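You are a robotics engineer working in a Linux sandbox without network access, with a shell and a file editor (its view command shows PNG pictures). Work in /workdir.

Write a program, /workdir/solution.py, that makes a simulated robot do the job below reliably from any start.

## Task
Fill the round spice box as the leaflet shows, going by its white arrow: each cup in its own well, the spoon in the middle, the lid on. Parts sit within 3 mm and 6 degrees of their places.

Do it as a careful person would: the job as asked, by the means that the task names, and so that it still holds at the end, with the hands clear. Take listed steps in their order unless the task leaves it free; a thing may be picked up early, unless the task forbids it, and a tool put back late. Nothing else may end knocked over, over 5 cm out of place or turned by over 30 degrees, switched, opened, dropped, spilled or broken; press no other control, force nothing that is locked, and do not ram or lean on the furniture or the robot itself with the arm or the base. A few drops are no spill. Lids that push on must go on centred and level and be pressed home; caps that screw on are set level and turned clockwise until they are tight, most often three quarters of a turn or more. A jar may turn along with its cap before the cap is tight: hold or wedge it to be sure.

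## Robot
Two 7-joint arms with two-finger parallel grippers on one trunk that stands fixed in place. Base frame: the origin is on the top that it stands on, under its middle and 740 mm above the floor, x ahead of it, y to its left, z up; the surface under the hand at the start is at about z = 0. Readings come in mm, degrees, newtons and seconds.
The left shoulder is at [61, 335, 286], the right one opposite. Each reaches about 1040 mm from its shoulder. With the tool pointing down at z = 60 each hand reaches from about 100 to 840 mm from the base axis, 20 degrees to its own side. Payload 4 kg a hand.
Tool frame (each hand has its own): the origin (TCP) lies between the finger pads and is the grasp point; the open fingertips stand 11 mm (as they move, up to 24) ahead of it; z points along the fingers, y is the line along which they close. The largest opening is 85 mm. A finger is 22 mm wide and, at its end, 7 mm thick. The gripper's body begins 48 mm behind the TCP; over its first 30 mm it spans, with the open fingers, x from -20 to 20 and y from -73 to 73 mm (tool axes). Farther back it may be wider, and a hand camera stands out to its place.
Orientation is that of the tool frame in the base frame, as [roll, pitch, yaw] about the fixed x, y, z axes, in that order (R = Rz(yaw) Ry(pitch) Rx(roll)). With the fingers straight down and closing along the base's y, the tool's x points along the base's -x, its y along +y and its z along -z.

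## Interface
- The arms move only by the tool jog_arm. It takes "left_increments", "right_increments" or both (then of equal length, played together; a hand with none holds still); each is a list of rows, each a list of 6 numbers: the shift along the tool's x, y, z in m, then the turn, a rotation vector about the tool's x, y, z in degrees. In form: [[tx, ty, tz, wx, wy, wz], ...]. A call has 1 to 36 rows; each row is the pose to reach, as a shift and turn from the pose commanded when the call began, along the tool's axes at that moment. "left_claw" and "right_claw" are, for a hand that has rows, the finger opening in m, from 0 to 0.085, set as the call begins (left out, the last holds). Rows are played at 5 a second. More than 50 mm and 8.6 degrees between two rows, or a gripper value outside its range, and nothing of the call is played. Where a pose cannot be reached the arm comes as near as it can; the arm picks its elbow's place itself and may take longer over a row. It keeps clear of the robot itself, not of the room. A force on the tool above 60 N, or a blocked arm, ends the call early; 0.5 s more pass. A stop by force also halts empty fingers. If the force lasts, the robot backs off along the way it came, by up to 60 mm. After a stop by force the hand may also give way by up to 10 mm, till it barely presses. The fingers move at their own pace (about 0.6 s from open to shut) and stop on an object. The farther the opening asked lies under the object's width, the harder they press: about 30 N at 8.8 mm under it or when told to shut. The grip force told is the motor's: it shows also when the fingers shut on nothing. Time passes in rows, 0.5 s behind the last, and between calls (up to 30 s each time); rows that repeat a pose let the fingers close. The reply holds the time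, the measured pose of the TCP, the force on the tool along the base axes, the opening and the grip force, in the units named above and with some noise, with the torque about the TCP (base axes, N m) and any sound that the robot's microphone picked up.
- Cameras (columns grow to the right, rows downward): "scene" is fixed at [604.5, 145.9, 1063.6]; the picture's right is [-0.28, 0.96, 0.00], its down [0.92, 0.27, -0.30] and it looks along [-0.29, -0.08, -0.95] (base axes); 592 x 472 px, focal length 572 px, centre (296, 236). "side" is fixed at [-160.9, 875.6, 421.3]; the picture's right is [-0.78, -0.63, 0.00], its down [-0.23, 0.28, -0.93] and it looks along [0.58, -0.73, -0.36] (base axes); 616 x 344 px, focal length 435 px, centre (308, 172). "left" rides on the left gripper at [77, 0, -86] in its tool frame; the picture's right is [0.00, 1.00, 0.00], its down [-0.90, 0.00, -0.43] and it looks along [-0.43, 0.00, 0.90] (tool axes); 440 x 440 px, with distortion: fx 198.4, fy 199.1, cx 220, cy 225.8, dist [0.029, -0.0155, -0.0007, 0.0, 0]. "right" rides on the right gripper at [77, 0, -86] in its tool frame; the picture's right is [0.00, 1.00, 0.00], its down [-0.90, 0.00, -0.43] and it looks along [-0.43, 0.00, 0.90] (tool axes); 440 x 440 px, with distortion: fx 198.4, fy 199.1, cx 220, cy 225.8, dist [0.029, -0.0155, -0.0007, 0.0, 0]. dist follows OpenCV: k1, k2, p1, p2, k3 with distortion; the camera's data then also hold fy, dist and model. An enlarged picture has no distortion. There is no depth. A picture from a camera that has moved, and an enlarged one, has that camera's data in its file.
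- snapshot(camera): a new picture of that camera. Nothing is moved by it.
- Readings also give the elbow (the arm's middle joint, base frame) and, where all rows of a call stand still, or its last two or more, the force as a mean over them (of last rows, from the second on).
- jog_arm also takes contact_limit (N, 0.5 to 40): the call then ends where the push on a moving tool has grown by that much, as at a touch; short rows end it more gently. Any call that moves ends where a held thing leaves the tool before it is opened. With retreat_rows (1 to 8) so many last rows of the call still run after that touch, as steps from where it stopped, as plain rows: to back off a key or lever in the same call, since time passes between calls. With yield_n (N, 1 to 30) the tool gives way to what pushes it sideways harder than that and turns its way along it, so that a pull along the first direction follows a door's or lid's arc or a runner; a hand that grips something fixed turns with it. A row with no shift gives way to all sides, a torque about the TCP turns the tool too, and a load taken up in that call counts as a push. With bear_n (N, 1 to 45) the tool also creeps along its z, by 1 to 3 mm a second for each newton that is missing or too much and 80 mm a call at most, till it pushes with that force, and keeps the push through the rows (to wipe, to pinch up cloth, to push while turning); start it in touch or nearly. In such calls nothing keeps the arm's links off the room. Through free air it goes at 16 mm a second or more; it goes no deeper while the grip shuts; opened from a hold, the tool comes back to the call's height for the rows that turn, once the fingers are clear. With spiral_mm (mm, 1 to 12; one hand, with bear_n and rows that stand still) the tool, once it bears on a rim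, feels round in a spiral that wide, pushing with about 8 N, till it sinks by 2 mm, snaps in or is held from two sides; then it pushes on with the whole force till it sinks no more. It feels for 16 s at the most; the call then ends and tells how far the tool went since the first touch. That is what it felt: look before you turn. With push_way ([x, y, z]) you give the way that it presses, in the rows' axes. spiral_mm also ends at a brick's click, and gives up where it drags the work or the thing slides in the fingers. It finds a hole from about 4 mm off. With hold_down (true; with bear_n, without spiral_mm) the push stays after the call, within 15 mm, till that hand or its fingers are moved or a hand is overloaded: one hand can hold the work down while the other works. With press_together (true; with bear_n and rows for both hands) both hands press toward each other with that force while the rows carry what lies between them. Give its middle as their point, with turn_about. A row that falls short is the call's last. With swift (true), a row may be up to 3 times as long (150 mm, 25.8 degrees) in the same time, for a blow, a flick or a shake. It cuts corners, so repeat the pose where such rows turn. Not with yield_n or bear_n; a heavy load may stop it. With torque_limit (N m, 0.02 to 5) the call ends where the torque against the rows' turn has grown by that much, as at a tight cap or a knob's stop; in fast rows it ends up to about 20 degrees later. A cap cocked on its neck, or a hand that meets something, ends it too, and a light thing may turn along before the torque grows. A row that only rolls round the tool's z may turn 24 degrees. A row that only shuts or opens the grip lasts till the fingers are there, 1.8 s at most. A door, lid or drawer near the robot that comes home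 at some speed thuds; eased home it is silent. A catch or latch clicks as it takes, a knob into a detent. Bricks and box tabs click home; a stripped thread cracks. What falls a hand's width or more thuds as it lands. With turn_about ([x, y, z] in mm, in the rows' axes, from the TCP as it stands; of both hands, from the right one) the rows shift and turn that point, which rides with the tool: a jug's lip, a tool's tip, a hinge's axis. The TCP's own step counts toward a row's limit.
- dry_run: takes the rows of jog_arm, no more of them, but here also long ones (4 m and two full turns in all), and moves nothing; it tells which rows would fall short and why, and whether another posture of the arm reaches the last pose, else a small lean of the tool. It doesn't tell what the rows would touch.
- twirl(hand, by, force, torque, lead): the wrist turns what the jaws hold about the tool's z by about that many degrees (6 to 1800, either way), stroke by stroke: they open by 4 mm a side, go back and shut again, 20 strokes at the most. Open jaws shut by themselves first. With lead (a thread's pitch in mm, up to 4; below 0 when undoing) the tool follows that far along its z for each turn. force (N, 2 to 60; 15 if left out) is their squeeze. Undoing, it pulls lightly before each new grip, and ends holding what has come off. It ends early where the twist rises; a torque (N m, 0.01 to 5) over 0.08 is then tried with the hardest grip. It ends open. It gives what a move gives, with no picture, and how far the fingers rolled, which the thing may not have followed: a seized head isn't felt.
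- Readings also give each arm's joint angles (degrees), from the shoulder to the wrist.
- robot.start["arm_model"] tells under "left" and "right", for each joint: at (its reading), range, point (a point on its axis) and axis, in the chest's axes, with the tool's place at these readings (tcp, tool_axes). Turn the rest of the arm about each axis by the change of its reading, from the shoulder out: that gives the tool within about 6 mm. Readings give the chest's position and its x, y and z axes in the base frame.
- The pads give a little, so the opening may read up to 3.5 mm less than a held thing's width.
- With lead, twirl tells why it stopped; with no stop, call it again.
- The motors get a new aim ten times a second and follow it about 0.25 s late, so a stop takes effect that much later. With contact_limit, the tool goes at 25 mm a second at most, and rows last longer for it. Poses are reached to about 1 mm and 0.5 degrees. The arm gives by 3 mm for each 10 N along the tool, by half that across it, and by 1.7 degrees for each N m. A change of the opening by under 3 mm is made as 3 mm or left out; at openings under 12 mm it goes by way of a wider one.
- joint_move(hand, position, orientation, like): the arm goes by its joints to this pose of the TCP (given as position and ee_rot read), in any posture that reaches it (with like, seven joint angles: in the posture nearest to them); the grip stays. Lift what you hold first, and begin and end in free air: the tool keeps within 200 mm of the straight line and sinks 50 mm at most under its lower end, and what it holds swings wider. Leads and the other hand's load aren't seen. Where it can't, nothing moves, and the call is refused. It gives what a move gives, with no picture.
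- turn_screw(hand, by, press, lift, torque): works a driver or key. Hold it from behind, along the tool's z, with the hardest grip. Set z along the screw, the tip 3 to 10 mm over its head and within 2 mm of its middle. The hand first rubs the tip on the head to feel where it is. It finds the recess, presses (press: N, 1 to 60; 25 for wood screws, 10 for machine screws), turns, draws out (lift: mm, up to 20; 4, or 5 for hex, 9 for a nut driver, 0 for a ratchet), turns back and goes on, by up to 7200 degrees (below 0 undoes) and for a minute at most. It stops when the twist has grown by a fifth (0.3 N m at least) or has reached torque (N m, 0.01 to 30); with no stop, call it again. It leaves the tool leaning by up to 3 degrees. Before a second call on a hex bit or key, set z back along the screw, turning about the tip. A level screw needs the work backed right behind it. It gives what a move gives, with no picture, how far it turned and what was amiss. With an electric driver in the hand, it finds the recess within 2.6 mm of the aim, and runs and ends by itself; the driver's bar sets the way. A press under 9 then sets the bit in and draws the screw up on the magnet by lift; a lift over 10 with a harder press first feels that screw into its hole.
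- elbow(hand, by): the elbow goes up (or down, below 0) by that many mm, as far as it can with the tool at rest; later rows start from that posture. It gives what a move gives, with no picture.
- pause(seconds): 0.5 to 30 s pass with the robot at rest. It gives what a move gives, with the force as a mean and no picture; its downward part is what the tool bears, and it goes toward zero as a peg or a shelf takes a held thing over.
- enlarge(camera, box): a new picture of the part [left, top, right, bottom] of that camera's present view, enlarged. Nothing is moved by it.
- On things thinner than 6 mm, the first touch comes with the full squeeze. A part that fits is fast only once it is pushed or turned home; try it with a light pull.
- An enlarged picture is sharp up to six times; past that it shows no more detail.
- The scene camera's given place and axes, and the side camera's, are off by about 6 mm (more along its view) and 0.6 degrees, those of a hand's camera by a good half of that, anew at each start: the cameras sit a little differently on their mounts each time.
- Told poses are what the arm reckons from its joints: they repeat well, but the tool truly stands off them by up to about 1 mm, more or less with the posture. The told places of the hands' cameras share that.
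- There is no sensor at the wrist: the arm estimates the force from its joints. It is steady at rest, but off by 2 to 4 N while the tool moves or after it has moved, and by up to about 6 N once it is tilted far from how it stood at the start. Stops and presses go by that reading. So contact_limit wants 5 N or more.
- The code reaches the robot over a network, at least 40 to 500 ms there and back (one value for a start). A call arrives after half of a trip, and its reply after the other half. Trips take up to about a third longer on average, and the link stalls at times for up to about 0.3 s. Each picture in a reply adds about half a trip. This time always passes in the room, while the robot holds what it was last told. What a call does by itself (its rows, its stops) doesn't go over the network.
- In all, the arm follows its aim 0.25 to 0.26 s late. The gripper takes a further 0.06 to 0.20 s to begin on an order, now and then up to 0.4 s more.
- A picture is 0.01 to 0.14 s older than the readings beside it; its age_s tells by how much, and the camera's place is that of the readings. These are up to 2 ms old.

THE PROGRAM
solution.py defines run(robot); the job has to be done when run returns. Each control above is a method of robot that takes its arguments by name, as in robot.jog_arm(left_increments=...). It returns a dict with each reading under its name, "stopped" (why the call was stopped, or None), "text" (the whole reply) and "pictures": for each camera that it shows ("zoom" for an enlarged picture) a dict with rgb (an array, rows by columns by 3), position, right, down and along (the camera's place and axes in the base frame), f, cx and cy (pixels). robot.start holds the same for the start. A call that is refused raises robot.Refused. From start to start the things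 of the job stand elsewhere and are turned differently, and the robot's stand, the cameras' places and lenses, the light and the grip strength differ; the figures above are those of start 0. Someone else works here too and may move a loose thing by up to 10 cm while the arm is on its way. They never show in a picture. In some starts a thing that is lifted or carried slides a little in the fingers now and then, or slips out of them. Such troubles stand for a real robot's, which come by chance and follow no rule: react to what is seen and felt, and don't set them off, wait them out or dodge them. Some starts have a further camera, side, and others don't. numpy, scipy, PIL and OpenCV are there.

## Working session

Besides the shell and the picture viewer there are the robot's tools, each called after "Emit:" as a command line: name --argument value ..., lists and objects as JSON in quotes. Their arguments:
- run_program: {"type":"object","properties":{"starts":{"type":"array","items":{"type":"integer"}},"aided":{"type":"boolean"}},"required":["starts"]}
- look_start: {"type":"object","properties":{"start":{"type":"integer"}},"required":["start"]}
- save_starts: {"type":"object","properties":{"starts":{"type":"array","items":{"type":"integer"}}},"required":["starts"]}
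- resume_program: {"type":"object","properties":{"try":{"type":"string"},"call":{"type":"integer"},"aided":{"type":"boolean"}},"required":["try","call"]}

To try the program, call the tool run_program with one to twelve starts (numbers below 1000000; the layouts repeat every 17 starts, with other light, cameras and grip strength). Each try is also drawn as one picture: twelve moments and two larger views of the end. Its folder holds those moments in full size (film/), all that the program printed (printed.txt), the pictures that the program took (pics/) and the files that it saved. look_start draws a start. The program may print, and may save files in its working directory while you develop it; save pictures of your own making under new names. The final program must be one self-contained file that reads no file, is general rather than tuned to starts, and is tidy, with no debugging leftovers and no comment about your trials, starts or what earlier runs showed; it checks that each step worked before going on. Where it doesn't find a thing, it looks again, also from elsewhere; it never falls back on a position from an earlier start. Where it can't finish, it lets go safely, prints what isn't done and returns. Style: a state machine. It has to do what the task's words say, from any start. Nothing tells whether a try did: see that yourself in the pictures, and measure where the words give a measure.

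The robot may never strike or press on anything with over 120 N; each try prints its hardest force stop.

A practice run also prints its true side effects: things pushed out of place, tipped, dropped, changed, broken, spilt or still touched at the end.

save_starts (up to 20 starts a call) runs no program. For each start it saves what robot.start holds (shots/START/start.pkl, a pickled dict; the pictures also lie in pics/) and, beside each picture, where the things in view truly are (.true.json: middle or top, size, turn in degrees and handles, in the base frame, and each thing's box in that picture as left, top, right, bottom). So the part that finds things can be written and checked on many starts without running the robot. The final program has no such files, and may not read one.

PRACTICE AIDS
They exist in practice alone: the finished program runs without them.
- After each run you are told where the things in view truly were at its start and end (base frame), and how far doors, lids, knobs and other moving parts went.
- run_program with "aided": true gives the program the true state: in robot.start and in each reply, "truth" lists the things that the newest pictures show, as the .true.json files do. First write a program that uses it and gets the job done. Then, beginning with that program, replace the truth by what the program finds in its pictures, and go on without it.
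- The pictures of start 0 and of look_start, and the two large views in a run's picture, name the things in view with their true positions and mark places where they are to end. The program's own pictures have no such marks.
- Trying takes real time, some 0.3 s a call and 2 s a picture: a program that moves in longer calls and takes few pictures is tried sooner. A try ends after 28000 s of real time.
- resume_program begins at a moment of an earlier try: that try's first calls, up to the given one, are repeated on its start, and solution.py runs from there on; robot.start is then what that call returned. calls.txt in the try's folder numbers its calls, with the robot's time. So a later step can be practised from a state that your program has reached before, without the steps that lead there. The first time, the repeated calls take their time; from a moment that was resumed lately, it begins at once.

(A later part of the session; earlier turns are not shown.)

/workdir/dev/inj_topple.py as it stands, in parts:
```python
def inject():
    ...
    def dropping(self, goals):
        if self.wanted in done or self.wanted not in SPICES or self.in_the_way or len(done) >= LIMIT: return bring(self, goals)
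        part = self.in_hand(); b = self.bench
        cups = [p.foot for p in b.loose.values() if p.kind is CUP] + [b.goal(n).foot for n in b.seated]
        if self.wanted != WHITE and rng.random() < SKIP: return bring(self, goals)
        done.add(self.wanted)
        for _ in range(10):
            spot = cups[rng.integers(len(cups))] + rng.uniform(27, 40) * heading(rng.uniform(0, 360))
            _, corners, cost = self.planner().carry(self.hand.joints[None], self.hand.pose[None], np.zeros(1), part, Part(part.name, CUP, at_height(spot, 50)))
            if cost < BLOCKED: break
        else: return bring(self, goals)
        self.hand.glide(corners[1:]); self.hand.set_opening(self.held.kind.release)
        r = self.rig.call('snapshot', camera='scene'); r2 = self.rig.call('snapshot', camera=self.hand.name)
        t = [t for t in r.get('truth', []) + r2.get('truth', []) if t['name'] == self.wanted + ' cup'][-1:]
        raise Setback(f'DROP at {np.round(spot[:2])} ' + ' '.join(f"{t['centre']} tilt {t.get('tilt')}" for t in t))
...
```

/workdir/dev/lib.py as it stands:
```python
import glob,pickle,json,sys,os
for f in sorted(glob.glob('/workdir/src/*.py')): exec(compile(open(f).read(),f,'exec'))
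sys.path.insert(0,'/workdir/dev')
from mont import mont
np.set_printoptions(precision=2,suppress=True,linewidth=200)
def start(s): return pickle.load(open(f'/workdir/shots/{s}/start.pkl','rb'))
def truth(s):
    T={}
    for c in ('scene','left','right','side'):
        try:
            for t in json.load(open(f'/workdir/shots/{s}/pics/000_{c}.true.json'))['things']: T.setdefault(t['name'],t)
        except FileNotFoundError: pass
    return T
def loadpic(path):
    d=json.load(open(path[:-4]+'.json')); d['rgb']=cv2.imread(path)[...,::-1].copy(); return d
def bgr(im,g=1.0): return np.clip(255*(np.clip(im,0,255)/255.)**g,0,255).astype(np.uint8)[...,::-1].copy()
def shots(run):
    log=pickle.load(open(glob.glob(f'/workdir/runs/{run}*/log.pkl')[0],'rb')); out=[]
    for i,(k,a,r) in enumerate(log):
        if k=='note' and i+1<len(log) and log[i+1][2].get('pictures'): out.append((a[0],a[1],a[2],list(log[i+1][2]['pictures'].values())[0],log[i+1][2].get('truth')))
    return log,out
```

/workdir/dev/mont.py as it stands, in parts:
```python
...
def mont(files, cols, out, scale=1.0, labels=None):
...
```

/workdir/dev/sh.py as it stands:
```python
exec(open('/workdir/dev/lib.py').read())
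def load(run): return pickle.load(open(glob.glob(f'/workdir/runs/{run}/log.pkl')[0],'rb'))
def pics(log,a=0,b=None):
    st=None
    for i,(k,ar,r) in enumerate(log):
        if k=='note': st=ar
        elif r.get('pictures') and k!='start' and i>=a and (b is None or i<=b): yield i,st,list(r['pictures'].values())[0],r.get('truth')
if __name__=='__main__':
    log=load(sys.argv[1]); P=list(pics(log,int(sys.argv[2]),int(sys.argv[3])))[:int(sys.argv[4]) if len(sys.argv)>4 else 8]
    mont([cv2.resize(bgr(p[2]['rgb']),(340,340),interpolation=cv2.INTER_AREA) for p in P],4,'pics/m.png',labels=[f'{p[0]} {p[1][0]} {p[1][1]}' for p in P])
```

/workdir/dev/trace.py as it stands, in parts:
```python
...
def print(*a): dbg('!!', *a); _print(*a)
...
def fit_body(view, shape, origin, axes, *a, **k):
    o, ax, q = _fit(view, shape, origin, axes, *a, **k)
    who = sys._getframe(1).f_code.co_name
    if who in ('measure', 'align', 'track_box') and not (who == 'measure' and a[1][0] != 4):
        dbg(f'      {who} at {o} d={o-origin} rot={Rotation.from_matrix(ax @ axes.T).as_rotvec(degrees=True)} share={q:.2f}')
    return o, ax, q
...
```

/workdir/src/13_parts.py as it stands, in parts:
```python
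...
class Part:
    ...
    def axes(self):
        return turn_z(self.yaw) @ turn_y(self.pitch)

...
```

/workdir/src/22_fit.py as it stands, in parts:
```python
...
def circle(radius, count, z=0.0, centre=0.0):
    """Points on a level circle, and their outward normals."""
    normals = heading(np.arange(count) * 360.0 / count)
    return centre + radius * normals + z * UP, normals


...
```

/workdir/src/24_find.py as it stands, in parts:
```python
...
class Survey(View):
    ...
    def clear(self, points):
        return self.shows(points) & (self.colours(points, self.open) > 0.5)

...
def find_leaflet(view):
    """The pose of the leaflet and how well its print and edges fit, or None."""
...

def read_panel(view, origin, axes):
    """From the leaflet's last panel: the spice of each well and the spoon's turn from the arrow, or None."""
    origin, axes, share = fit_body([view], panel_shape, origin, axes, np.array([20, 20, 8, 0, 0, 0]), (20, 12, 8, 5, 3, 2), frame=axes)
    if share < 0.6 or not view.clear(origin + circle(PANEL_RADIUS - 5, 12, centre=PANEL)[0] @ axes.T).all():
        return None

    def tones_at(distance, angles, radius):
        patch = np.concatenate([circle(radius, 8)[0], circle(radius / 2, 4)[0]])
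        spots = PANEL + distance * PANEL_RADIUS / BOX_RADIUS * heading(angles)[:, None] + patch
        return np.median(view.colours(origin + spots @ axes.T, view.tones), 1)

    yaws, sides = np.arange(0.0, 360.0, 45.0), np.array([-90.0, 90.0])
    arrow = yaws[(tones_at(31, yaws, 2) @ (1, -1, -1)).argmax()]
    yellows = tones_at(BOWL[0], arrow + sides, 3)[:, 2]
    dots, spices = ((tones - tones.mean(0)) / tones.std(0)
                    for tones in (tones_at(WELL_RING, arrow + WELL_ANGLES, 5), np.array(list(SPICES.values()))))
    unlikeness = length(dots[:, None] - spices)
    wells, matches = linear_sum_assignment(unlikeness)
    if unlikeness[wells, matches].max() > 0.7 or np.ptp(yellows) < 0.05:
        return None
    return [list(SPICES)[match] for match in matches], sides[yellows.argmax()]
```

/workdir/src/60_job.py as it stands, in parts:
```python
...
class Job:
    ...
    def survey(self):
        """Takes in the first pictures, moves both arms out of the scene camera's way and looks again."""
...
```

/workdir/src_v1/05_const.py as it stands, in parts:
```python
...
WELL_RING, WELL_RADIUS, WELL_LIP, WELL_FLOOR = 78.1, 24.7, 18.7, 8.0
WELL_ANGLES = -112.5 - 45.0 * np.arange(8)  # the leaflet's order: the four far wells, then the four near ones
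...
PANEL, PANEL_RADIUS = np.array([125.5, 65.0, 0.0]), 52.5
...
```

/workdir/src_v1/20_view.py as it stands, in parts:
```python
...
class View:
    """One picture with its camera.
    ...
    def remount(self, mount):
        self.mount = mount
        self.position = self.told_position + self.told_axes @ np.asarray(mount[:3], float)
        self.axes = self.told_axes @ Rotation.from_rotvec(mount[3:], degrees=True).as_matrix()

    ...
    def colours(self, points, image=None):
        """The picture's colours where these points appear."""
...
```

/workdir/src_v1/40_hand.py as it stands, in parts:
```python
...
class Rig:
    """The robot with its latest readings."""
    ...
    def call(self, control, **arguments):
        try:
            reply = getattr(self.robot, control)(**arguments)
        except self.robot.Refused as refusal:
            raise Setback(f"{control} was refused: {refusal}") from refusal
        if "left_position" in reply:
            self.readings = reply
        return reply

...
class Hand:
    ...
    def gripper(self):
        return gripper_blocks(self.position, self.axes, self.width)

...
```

```bash
cd /workdir; cut -c1-150 runs/016_start2/out.txt | tail -22; echo ======; cut -c1-150 runs/016_start7/out.txt | sed -n '8,50p'; echo =====; grep -v "measure at\|track_box\|align at" runs/016_start11/out.txt | cut -c1-130 | sed -n '3,48p'
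```

```text
1 t=14 cpu=10.1 leaflet survey wells None missing []
6 t=22 cpu=1.4 leaflet search 
11 t=26 cpu=2.7 leaflet search 
15 t=33 cpu=2.1 leaflet search 
20 t=40 cpu=2.0 leaflet search 
25 t=50 cpu=1.6 leaflet search 
30 t=54 cpu=2.4 leaflet search 
34 t=62 cpu=3.2 leaflet search 
39 t=70 cpu=2.4 leaflet search 
44 t=76 cpu=2.1 leaflet search 
49 t=81 cpu=2.8 leaflet search 
53 t=88 cpu=2.9 leaflet search 
58 t=94 cpu=2.3 leaflet search 
63 t=94 cpu=0.0 leaflet give_up 
64 t=100 cpu=0.1 leaflet finish 
!! Not done: cardamom, rose petal, clove, turmeric, dried peel, cinnamon, rock sugar, chilli, spoon, lid
======
!! cardamom: DROP at [443. 193.] [420.0, 177.0, 28.0] tilt 90
37 t=74 cpu=2.0 cardamom recover 
      toppled [419.5 176.9  28. ] yaw 39 pitch 91 share 0.75
      openness yaw 39: -0.93
      openness yaw 219: 1.00
41 t=105 cpu=9.0 cardamom scan middle [419.5 176.9  28. ] yaw 219 pitch 89
59 t=105 cpu=0.2 cardamom approach [388.4 304.   40.  300.    0. ] lean 0 cost 49
61 t=105 cpu=0.1 spoon approach [388.4 304.   40.  300.    0. ] lean 0 cost 49
!! spoon: no way to grasp it was found
62 t=112 cpu=1.0 spoon recover 
66 t=112 cpu=0.2 cardamom approach [388.4 304.   40.  300.    0. ] lean 0 cost 49
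68 t=121 cpu=0.5 dried peel approach [469.6 140.8  37.8 340.    0. ] lean 0 cost 42
      measure at [470.1 140.    4.4] d=[ 0.2 -0.1  0.4] rot=[-0.1 -0.   0. ] share=1.00
71 t=121 cpu=1.6 dried peel inspect [470.1 139.9   4.4] yaw -6 pitch 0
74 t=131 cpu=0.0 dried peel grasp 
79 t=131 cpu=0.0 dried peel carry 
80 t=144 cpu=0.5 dried peel set_down 
87 t=163 cpu=4.4 cardamom approach [406.3 165.   40.4 228.5 -27.3] lean 62 cost 269
      measure at [432.4 187.4  27.3] d=[0.1 0.1 0. ] rot=[ 0.  -0.1 -0.2] share=0.95
      measure at [432.4 187.2  27.4] d=[-0.  -0.1  0.3] rot=[ 0.1 -0.2 -0.1] share=0.87
      openness yaw -142: 1.00
94 t=168 cpu=0.9 cardamom inspect [432.4 187.2  27.4] yaw -142 pitch 90
100 t=168 cpu=0.4 cardamom approach [406.3 165.   40.4 228.5 -27.3] lean 62 cost 269
102 t=168 cpu=0.1 spoon approach [406.3 165.   40.4 228.5 -27.3] lean 62 cost 269
!! spoon: no way to grasp it was found
103 t=170 cpu=0.9 spoon recover 
107 t=170 cpu=0.4 cardamom approach [406.3 165.   40.4 228.5 -27.3] lean 62 cost 269
109 t=170 cpu=0.1 spoon approach [406.3 165.   40.4 228.5 -27.3] lean 62 cost 269
!! spoon: no way to grasp it was found
110 t=170 cpu=0.8 spoon recover 
113 t=182 cpu=6.2 cardamom approach [ 406.5  165.5   39.7 -131.9  -27.7] lean 62 cost 203
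      measure at [432.1 187.8  26.9] d=[-0.  0.  0.] rot=[-0.   0.  -0.1] share=0.89
      measure at [432.  187.1  27. ] d=[-0.1 -0.2  0.1] rot=[-0.1  0.1 -0.4] share=0.71
      openness yaw -142: 1.00
116 t=186 cpu=0.9 cardamom inspect [432.  187.1  27. ] yaw -142 pitch 90
122 t=186 cpu=0.6 cardamom approach [ 406.5  165.5   39.7 -131.9  -27.7] lean 62 cost 203
124 t=186 cpu=0.2 spoon approach [ 406.5  165.5   39.7 -131.9  -27.7] lean 62 cost 203
!! spoon: no way to grasp it was found
125 t=189 cpu=1.7 spoon recover 
129 t=204 cpu=9.9 cardamom approach [ 406.1  165.5   39.4 -132.1  -27.5] lean 62 cost 249
      measure at [432.4 187.7  27.2] d=[ 0.2  0.1 -0.1] rot=[-0.   0.  -0.2] share=0.90
      measure at [432.7 187.6  27. ] d=[ 0.4  0.3 -0.2] rot=[ 0.1 -0.1 -0.2] share=0.83
      openness yaw -142: 1.00
=====
24 t=63 cpu=0.5 cardamom approach [385.1 404.7  37.7 240.    0. ] lean 0 cost 46
27 t=63 cpu=1.2 cardamom inspect [388.  403.8   4.3] yaw -104 pitch 0
30 t=69 cpu=0.0 cardamom grasp 
!! cardamom: the fingers met something on their way down
33 t=72 cpu=0.6 cardamom recover 
37 t=84 cpu=0.5 cardamom approach [357.4 402.4  38.3  60.    0. ] lean 0 cost 68
40 t=84 cpu=0.6 cardamom inspect [357.8 402.4   4.3] yaw 49 pitch 0
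43 t=96 cpu=0.0 cardamom grasp 
48 t=100 cpu=0.5 cardamom carry 
!! cardamom: DROP at [453. 383.] [421.0, 354.0, 28.0] tilt 90
53 t=104 cpu=1.2 cardamom recover 
      toppled [420.5 353.8  28.1] yaw 40 pitch 91 share 0.72
      openness yaw 40: -1.00
      openness yaw 220: 0.94
57 t=135 cpu=11.2 cardamom scan middle [420.5 353.8  28.1] yaw 220 pitch 89
75 t=153 cpu=1.7 cardamom approach [409.6 345.4  41.6 570.1 -13.2] lean 76 cost 265
      openness yaw -141: 1.00
79 t=159 cpu=1.4 cardamom inspect [432.6 363.9  27.1] yaw -141 pitch 88
85 t=172 cpu=0.0 cardamom grasp 
91 t=172 cpu=0.0 cardamom carry 
92 t=194 cpu=1.5 cardamom set_down 
101 t=204 cpu=0.9 cardamom approach [481.1 513.8  35.7 424.1   0. ] lean 0 cost 46
106 t=204 cpu=1.0 cardamom inspect [477.2 523.9   0.4] yaw 14 pitch 0
109 t=209 cpu=0.7 cardamom approach [477.2 523.9  36.2  64.4   0. ] lean 0 cost 37
112 t=209 cpu=1.0 cardamom inspect [477.3 524.    0.6] yaw 21 pitch 0
115 t=221 cpu=0.0 cardamom grasp 
120 t=227 cpu=0.4 cardamom carry 
123 t=227 cpu=0.2 cardamom align 
126 t=233 cpu=0.0 cardamom seat [ 0.2 -0.5  0.3] w 47.6
129 t=238 cpu=0.0 cardamom release 
132 t=238 cpu=0.2 cardamom verify 
136 t=248 cpu=2.2 rose petal search 
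141 t=257 cpu=2.1 rose petal search 
146 t=265 cpu=1.3 rose petal search 
151 t=274 cpu=1.7 rose petal search 
157 t=281 cpu=0.5 rose petal approach [134.4 458.4  40.1 200.   32. ] lean 32 cost 90
160 t=281 cpu=0.5 rose petal inspect [128.  455.1   0.5] yaw -46 pitch 0
163 t=292 cpu=0.0 rose petal grasp 
168 t=300 cpu=0.3 rose petal carry 
!! rose petal: DROP at [444. 348.] [426.0, 378.0, 28.0] tilt 90
174 t=303 cpu=1.2 rose petal recover 
      toppled [426.2 378.   27.8] yaw 145 pitch 90 share 0.74
      openness yaw 145: 0.98
      openness yaw 325: -0.89
178 t=334 cpu=8.1 rose petal scan middle [426.2 378.   27.8] yaw 145 pitch 90
196 t=334 cpu=0.9 rose petal approach [134.9 457.6  38.8 200.   32. ] lean 32 cost 90
```

```bash
cd /workdir; export OMP_NUM_THREADS=1; cat >> dev/sh.py <<'E'
E
cat > dev/rp.py <<'E'
exec(open('/workdir/dev/sh.py').read().split("if __name__")[0])
import time
class Fake:
    Refused=Exception
    def __init__(s,st): s.start=st
def replay(log,a=0,b=10**6):
    """yields (index, state note, view, truth, rig) for each picture"""
    rig=Rig(Fake(log[0][2])); st=None
    if a==0:
        for c in ('scene','left','right'): yield 0,None,rig.survey(rig.hands.get(c),log[0][2]['pictures'][c]),log[0][2].get('truth'),rig
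    for i,(k,ar,r) in enumerate(log):
        if k=='note': st=ar
        elif k!='start':
            if 'left_position' in r: rig.readings=r
            if a<=i<=b and k in('snapshot','enlarge'):
                h=rig.hands.get(ar['camera'])
                if h: h.camera.remount(st[3]['mounts'][h.name])
                yield i,st,(rig.survey(h,r['pictures'][ar['camera']]) if k=='snapshot' else View(r['pictures']['zoom'],h.camera.mount if h else np.zeros(6),h.gripper() if h else ())),r.get('truth'),rig
E
python - <<'E'
exec(open('dev/rp.py').read())
log=load('016_start2'); ims=[];lab=[]
for i,st,v,T,rig in replay(log):
    f=find_leaflet(v) if v.useful else None
    if f:
        o,ax,sh=fit_body([v],panel_shape,*f[:2],np.array([20,20,8,0,0,0]),(20,12,8,5,3,2),frame=f[1])
        print(i,f[0],round(f[2],2),'panel',round(sh,2),v.clear(o+circle(PANEL_RADIUS-5,12,centre=PANEL)[0]@ax.T).all(),read_panel(v,*f[:2]) is not None)
    else: print(i,None)
    ims.append(cv2.resize(bgr(v.image*(0.6+0.4*v.open[...,None])),(340,340))); lab.append(str(i))
mont(ims[:12],4,'pics/m.png',labels=lab)
E
```

```text
0 [529.29 -65.57   2.53] 0.82 panel 0.78 False False
0 [531.58 -68.82  -0.15] 0.83 panel 0.0 False False
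0 [531.28 -71.02   1.89] 0.95 panel 0.98 False False
4 [529.25 -65.56   2.82] 0.96 panel 1.0 True False
9 [530.18 -68.27  -0.11] 0.4 panel 0.37 True False
13 [529.29 -65.6    2.74] 0.94 panel 1.0 True False
18 [527.02 -69.75   0.66] 0.59 panel 0.88 True False
23 [ 571.94 -196.43   -0.09] 0.04 panel 0.08 True False
28 [ 590.04 -215.21   -0.04] 0.04 panel 0.12 False False
32 [529.31 -65.61   2.71] 0.94 panel 1.0 True False
37 [527.82 -67.31   0.59] 0.81 panel 0.63 True False
42 [529.19 -67.48   0.73] 0.86 panel 0.78 True False
47 [530.9  -67.38   1.02] 0.93 panel 0.98 True False
51 [529.29 -65.6    2.74] 0.94 panel 1.0 True False
56 [528.22 -66.94   1.35] 0.84 panel 0.95 True False
61 [531.05 -67.25  -0.19] 0.37 panel 0.38 True False
```

View /workdir/pics/m.png

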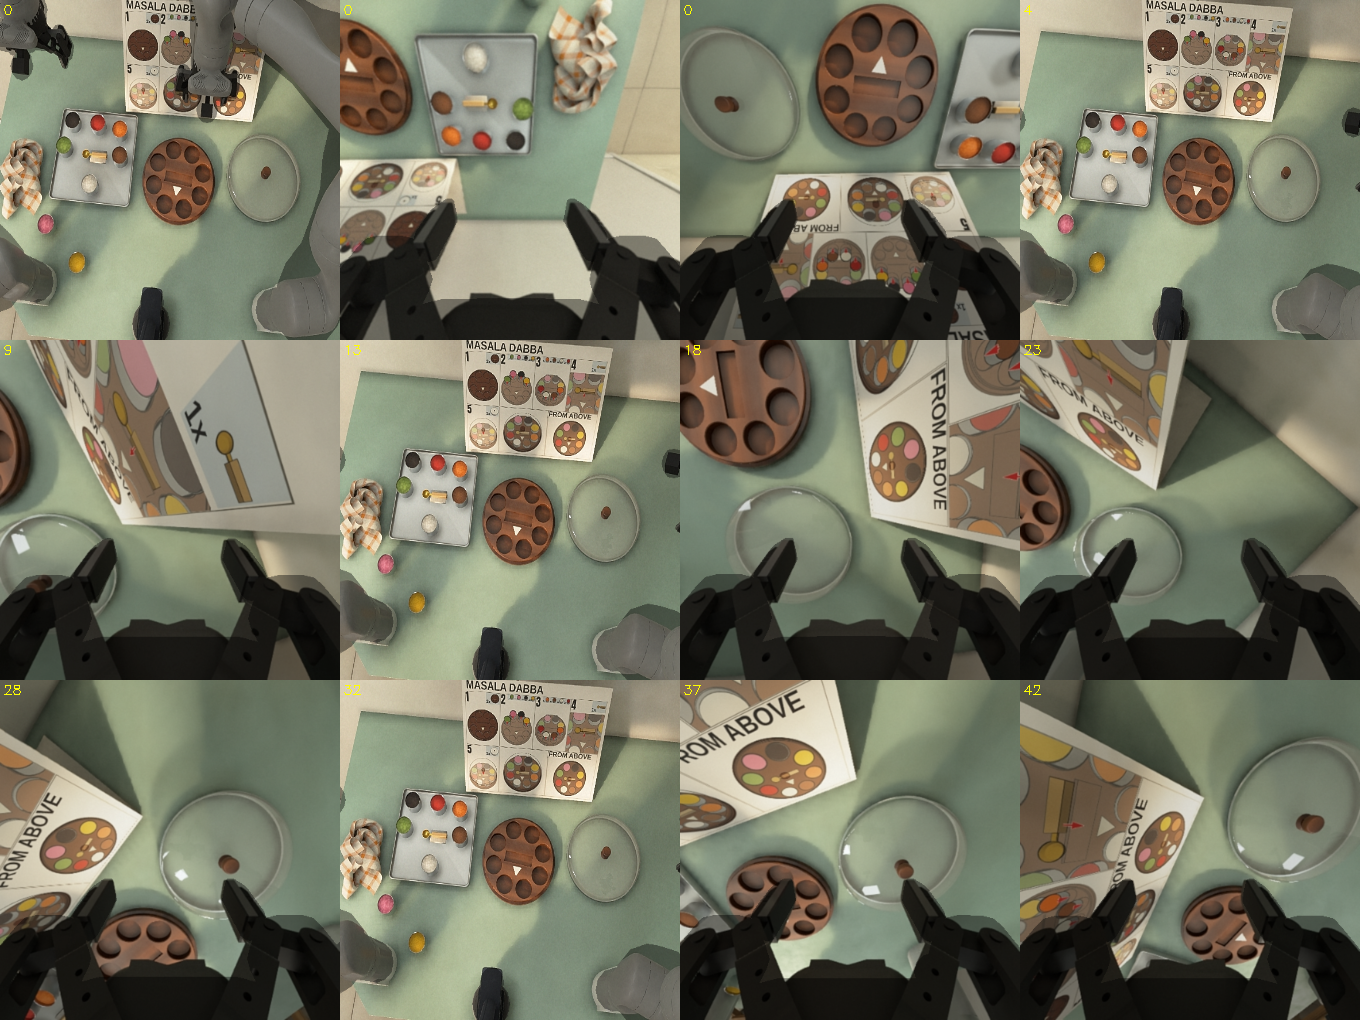

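```bash
cd /workdir; export OMP_NUM_THREADS=1; python - <<'E'
exec(open('dev/rp.py').read())
src=open('src/24_find.py').read(); s=src[src.index('def read_panel'):].replace("    if unlikeness[wells","    print('arrow',arrow,'unlike',unlikeness[wells, matches],'yellows',yellows,matches); global O; O=origin,axes\n    if unlikeness[wells"); exec(s)
log=load('016_start2'); ims=[]
for i,st,v,T,rig in replay(log):
    if i in (4,18,37,47,56):
        f=find_leaflet(v); read_panel(v,*f[:2])
        x,y=np.meshgrid(np.linspace(-60,60,260),np.linspace(60,-60,260))
        ims.append(bgr(v.colours(O[0]+(PANEL+np.stack([x,y,0*x],-1))@O[1].T)))
mont(ims,5,'pics/m.png')
E
```

```text
arrow 270.0 unlike [0.22 0.46 0.46 0.21 0.89 0.55 0.37 0.43] yellows [0.41 0.33] [0 1 2 3 4 5 6 7]
arrow 270.0 unlike [0.38 0.44 0.51 0.39 0.97 0.6  0.52 0.61] yellows [0.5  0.33] [0 1 2 3 4 5 6 7]
arrow 270.0 unlike [0.32 0.47 0.5  0.35 0.93 0.6  0.52 0.57] yellows [0.52 0.34] [0 1 2 3 4 5 6 7]
arrow 270.0 unlike [0.3  0.45 0.52 0.34 0.89 0.59 0.52 0.55] yellows [0.49 0.34] [0 1 2 3 4 5 6 7]
arrow 270.0 unlike [0.35 0.44 0.48 0.33 0.92 0.59 0.49 0.57] yellows [0.5  0.33] [0 1 2 3 4 5 6 7]
```

View /workdir/pics/m.png

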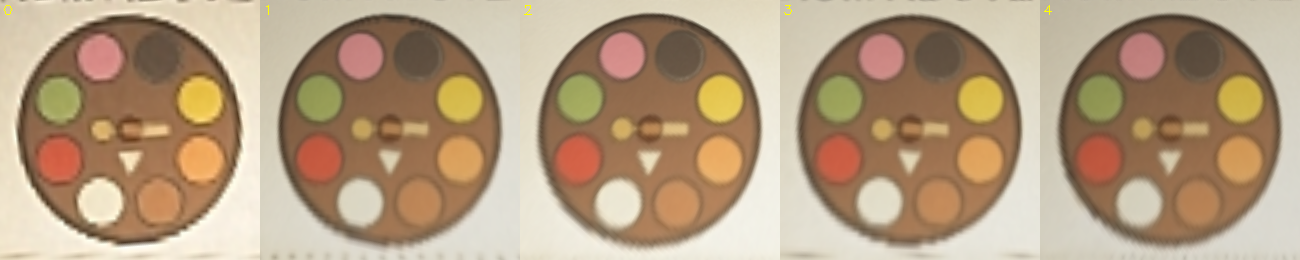

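```bash
cd /workdir; export OMP_NUM_THREADS=1; cat > dev/tpanel.py <<'E'
exec(open('/workdir/dev/rp.py').read())
src=open('src/24_find.py').read(); s=src[src.index('def read_panel'):].replace("    if unlikeness[wells","    global O; O=tones_at(WELL_RING, arrow + WELL_ANGLES, 5),unlikeness,yellows\n    if unlikeness[wells"); exec(s)
out=[]
for f in sorted(glob.glob('runs/01[1-6]_*/log.pkl')):
    log=pickle.load(open(f,'rb'))
    for i,st,v,T,rig in replay(log,0,20):
        if not isinstance(v,Survey) or not v.useful: continue
        F=find_leaflet(v); O=None
        if F and F[2]>0.45:
            r=read_panel(v,*F[:2])
            if O: out.append((f.split('/')[1],i,*O)); print(f.split('/')[1],i,np.diag(O[1]).max().round(2),np.diag(O[1]).argmax(),np.diff(O[2]).round(2),r is not None,end=' | ')
    print()
pickle.dump(out,open('/tmp/panels.pkl','wb'))
E
timeout 560 python dev/tpanel.py 2>&1 | sed 's/0[01][0-9]_start//g' | cut -c1-170
```

```text
0 0 0.21 2 [-0.12] True | 0 0 0.21 2 [-0.08] True | 0 4 0.21 2 [-0.09] True | Traceback (most recent call last):
  File "/workdir/dev/tpanel.py", line 6, in <module>
    for i,st,v,T,rig in replay(log,0,20):
                        ~~~~~~^^^^^^^^^^
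  File "<string>", line 17, in replay
IndexError: tuple index out of range
```

```bash
cd /workdir; export OMP_NUM_THREADS=1; sed -i "s/01\[1-6\]_/01[2-6]_/" dev/tpanel.py; sed -i "s/if h: h.camera.remount(st\[3\]\['mounts'\]\[h.name\])/if h and len(st)>3: h.camera.remount(st[3]['mounts'][h.name])/" dev/rp.py; sed -i "s/01\[2-6\]_/01[1-6]_/" dev/tpanel.py; timeout 570 python dev/tpanel.py 2>&1 | sed 's/0[01][0-9]_start//g' | cut -c1-170
```

```text
0 0 0.21 2 [-0.12] True | 0 0 0.21 2 [-0.08] True | 0 4 0.21 2 [-0.09] True | 
1 0 0.22 4 [-0.1] True | 1 4 0.17 4 [-0.13] True | 
2 4 0.86 4 [-0.09] False | 
4 0 0.15 3 [-0.11] True | 4 4 0.19 2 [-0.09] True | 
5 0 0.16 2 [-0.13] True | 5 4 0.14 7 [-0.12] True | 
6 0 0.2 0 [-0.09] True | 6 0 0.26 7 [-0.07] True | 6 0 0.15 0 [-0.11] True | 6 6 0.17 4 [-0.09] True | 
4 0 0.15 3 [-0.11] True | 4 5 0.13 4 [-0.09] True | 
10 0 0.17 0 [-0.14] True | 10 5 0.18 2 [-0.1] True | 
11 7 0.15 5 [-0.11] True | 
12 0 0.19 7 [-0.12] True | 12 4 0.17 4 [-0.12] True | 
14 0 0.17 3 [-0.11] True | 14 4 0.18 4 [-0.09] True | 
15 4 0.15 2 [-0.1] True | 
16 0 0.17 2 [-0.11] True | 16 4 0.15 0 [-0.11] True | 
5 0 0.16 2 [-0.13] True | 5 4 0.15 2 [-0.11] True | 
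6 0 0.2 0 [-0.09] True | 6 0 0.26 7 [-0.07] True | 6 0 0.15 0 [-0.11] True | 6 4 0.19 4 [-0.11] True | 
7 0 0.26 3 [-0.13] True | 
8 4 0.2 4 [-0.11] True | 
11 7 0.15 2 [-0.11] True | 
6 0 0.2 0 [-0.09] True | 6 0 0.26 7 [-0.07] True | 6 0 0.15 0 [-0.11] True | 6 4 0.19 4 [-0.11] True | 
7 0 0.26 3 [-0.13] True | 
11 7 0.14 2 [-0.11] True | 
2 4 0.89 4 [-0.08] False | 2 13 0.89 4 [-0.06] False | 2 18 0.97 4 [-0.17] False | 
7 0 0.26 3 [-0.13] True | 
```

```bash
cd /workdir; export OMP_NUM_THREADS=1; cat > dev/tpanel2.py <<'E'
exec(open('/workdir/dev/rp.py').read())
src=open('src/24_find.py').read(); s=src[src.index('def read_panel'):].replace("    if unlikeness[wells","    global O; O=tones_at(WELL_RING, arrow + WELL_ANGLES, 5),unlikeness,yellows,origin,axes\n    if unlikeness[wells"); s=s.replace("if share < 0.6 or not view.clear(origin + circle(PANEL_RADIUS - 5, 12, centre=PANEL)[0] @ axes.T).all():","if share < 0.6:"); exec(s)
ims=[];lab=[]
for n in sorted(int(d) for d in os.listdir('shots')):
    st=start(n); rig=Rig(Fake(st)); best=None
    for c in ('scene','right','left'):
        v=rig.survey(rig.hands.get(c),st['pictures'][c]); O=None
        F=find_leaflet(v) if v.useful else None
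        if F and F[2]>0.45:
            read_panel(v,*F[:2])
            if O and (best is None or np.diag(O[1]).max()<np.diag(best[1][1]).max()): best=v,O
            if best and np.diag(best[1][1]).max()<0.35: break
    if best:
        v,O=best; x,y=np.meshgrid(np.linspace(-60,60,130),np.linspace(60,-60,130))
        ims.append(bgr(v.colours(O[3]+(PANEL+np.stack([x,y,0*x],-1))@O[4].T))); lab.append(f'{n} {np.diag(O[1]).max():.2f}')
mont(ims,10,'pics/m.png',labels=lab)
E
timeout 570 python dev/tpanel2.py
```

```text
(no output)
```

View /workdir/pics/m.png

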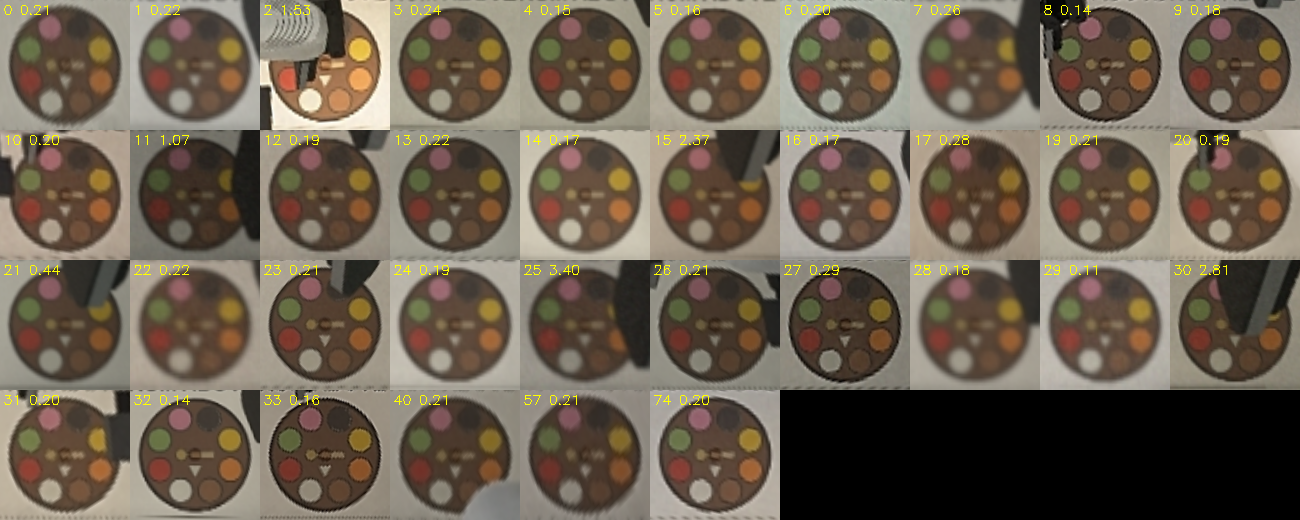

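```bash
cd /workdir; export OMP_NUM_THREADS=1; python - <<'E'
import pickle, numpy as np
from scipy.optimize import linear_sum_assignment
P=pickle.load(open('/tmp/panels.pkl','rb'))
for name,i,tones,U,y in P:
    d=np.diag(U); sw=U+U.T-d[:,None]-d[None]+9*np.eye(8)
    if d.max()>0.25: print(name,i,d.max().round(2),sw.min().round(2))
E
grep -v "measure at\|track_box\|align at" runs/016_start11/out.txt | cut -c1-130 | sed -n '49,200p' | grep -v " carry \| align \| release \| verify \| grasp $" | tail -50
```

```text
011_start2 4 0.86 0.88
011_start6 0 0.26 2.22
013_start6 0 0.26 2.22
013_start7 0 0.26 1.93
014_start6 0 0.26 2.22
014_start7 0 0.26 1.93
016_start2 4 0.89 0.86
016_start2 13 0.89 0.85
016_start2 18 0.97 0.6
016_start7 0 0.26 1.93
230 t=410 cpu=0.5 spoon set_down 
237 t=422 cpu=0.5 rose petal approach [410.7 390.6  38.8 495.  -37.5] lean 52 cost 92
      openness yaw 143: 1.00
242 t=427 cpu=0.5 rose petal inspect [440.9 368.   26.3] yaw 143 pitch 90
255 t=453 cpu=0.3 rose petal set_down 
261 t=462 cpu=0.7 rose petal approach [573.9 519.3  35.7 413.6   0. ] lean 0 cost 44
266 t=462 cpu=0.7 rose petal inspect [565.8 519.9   0.6] yaw 5 pitch 0
280 t=486 cpu=0.0 rose petal seat [-0.3  0.4 -0.3] w 47.9
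290 t=497 cpu=0.5 clove approach [482.7 492.5  37.9  10.    0. ] lean 0 cost 44
293 t=497 cpu=0.7 clove inspect [481.2 490.5   0.3] yaw 41 pitch 0
307 t=521 cpu=0.0 clove seat [0.4 0.  0.3] w 47.9
317 t=533 cpu=1.3 turmeric approach [306.  238.8  37.9 220.    0. ] lean 0 cost 106
320 t=533 cpu=0.6 turmeric inspect [306.3 239.6   3.9] yaw -113 pitch 0
334 t=556 cpu=0.0 turmeric seat [-0.3 -0.  -0.1] w 47.9
344 t=570 cpu=0.9 dried peel approach [471.2 239.3  38.1 230.    0. ] lean 0 cost 49
348 t=570 cpu=0.5 dried peel inspect [470.4 240.    4.2] yaw -108 pitch 0
362 t=592 cpu=0.0 dried peel seat [ 0.1 -0.1 -0.2] w 47.9
372 t=602 cpu=0.9 cinnamon approach [387.9 240.5  38.5 210.    0. ] lean 0 cost 45
375 t=602 cpu=0.6 cinnamon inspect [388.  239.9   3.9] yaw -121 pitch 0
!! cinnamon: DROP at [422. 133.] [471.0, 183.0, 25.0] tilt 153
388 t=622 cpu=1.7 cinnamon recover 
      toppled [430.5  38.7  58. ] yaw 166 pitch 90 share 0.46
392 t=662 cpu=8.2 cinnamon scan 
410 t=677 cpu=1.8 cinnamon search 
417 t=680 cpu=3.1 cinnamon search 
421 t=693 cpu=0.9 cinnamon approach [273.4 -19.9  73.8 170.    0. ] lean 0 cost 39
425 t=700 cpu=3.7 cinnamon inspect 
!! cinnamon: it is not where it was seen
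431 t=704 cpu=2.1 cinnamon recover 
      toppled [394.  -15.1  57.9] yaw 32 pitch 95 share 0.40
435 t=744 cpu=13.4 cinnamon scan 
453 t=764 cpu=4.4 cinnamon search 
458 t=774 cpu=2.5 cinnamon search 
463 t=786 cpu=2.0 cinnamon search 
468 t=790 cpu=3.0 cinnamon search 
472 t=802 cpu=0.6 cinnamon approach [239.7  49.9  55.7 160.    0. ] lean 0 cost 44
476 t=809 cpu=5.1 cinnamon inspect 
!! cinnamon: it is not where it was seen
482 t=815 cpu=3.1 cinnamon recover 
      toppled [324.5  -2.3  57.4] yaw 90 pitch 95 share 0.44
486 t=856 cpu=10.3 cinnamon scan 
504 t=870 cpu=2.6 cinnamon search 
509 t=882 cpu=1.9 cinnamon search 
515 t=897 cpu=2.5 cinnamon search 
522 t=904 cpu=2.9 cinnamon search 
526 t=912 cpu=2.4 cinnamon search 
531 t=929 cpu=2.4 cinnamon search 
539 t=929 cpu=0.0 cinnamon give_up 
540 t=942 cpu=0.2 cinnamon finish 
!! Not done: cinnamon, rock sugar, chilli, spoon, lid
```

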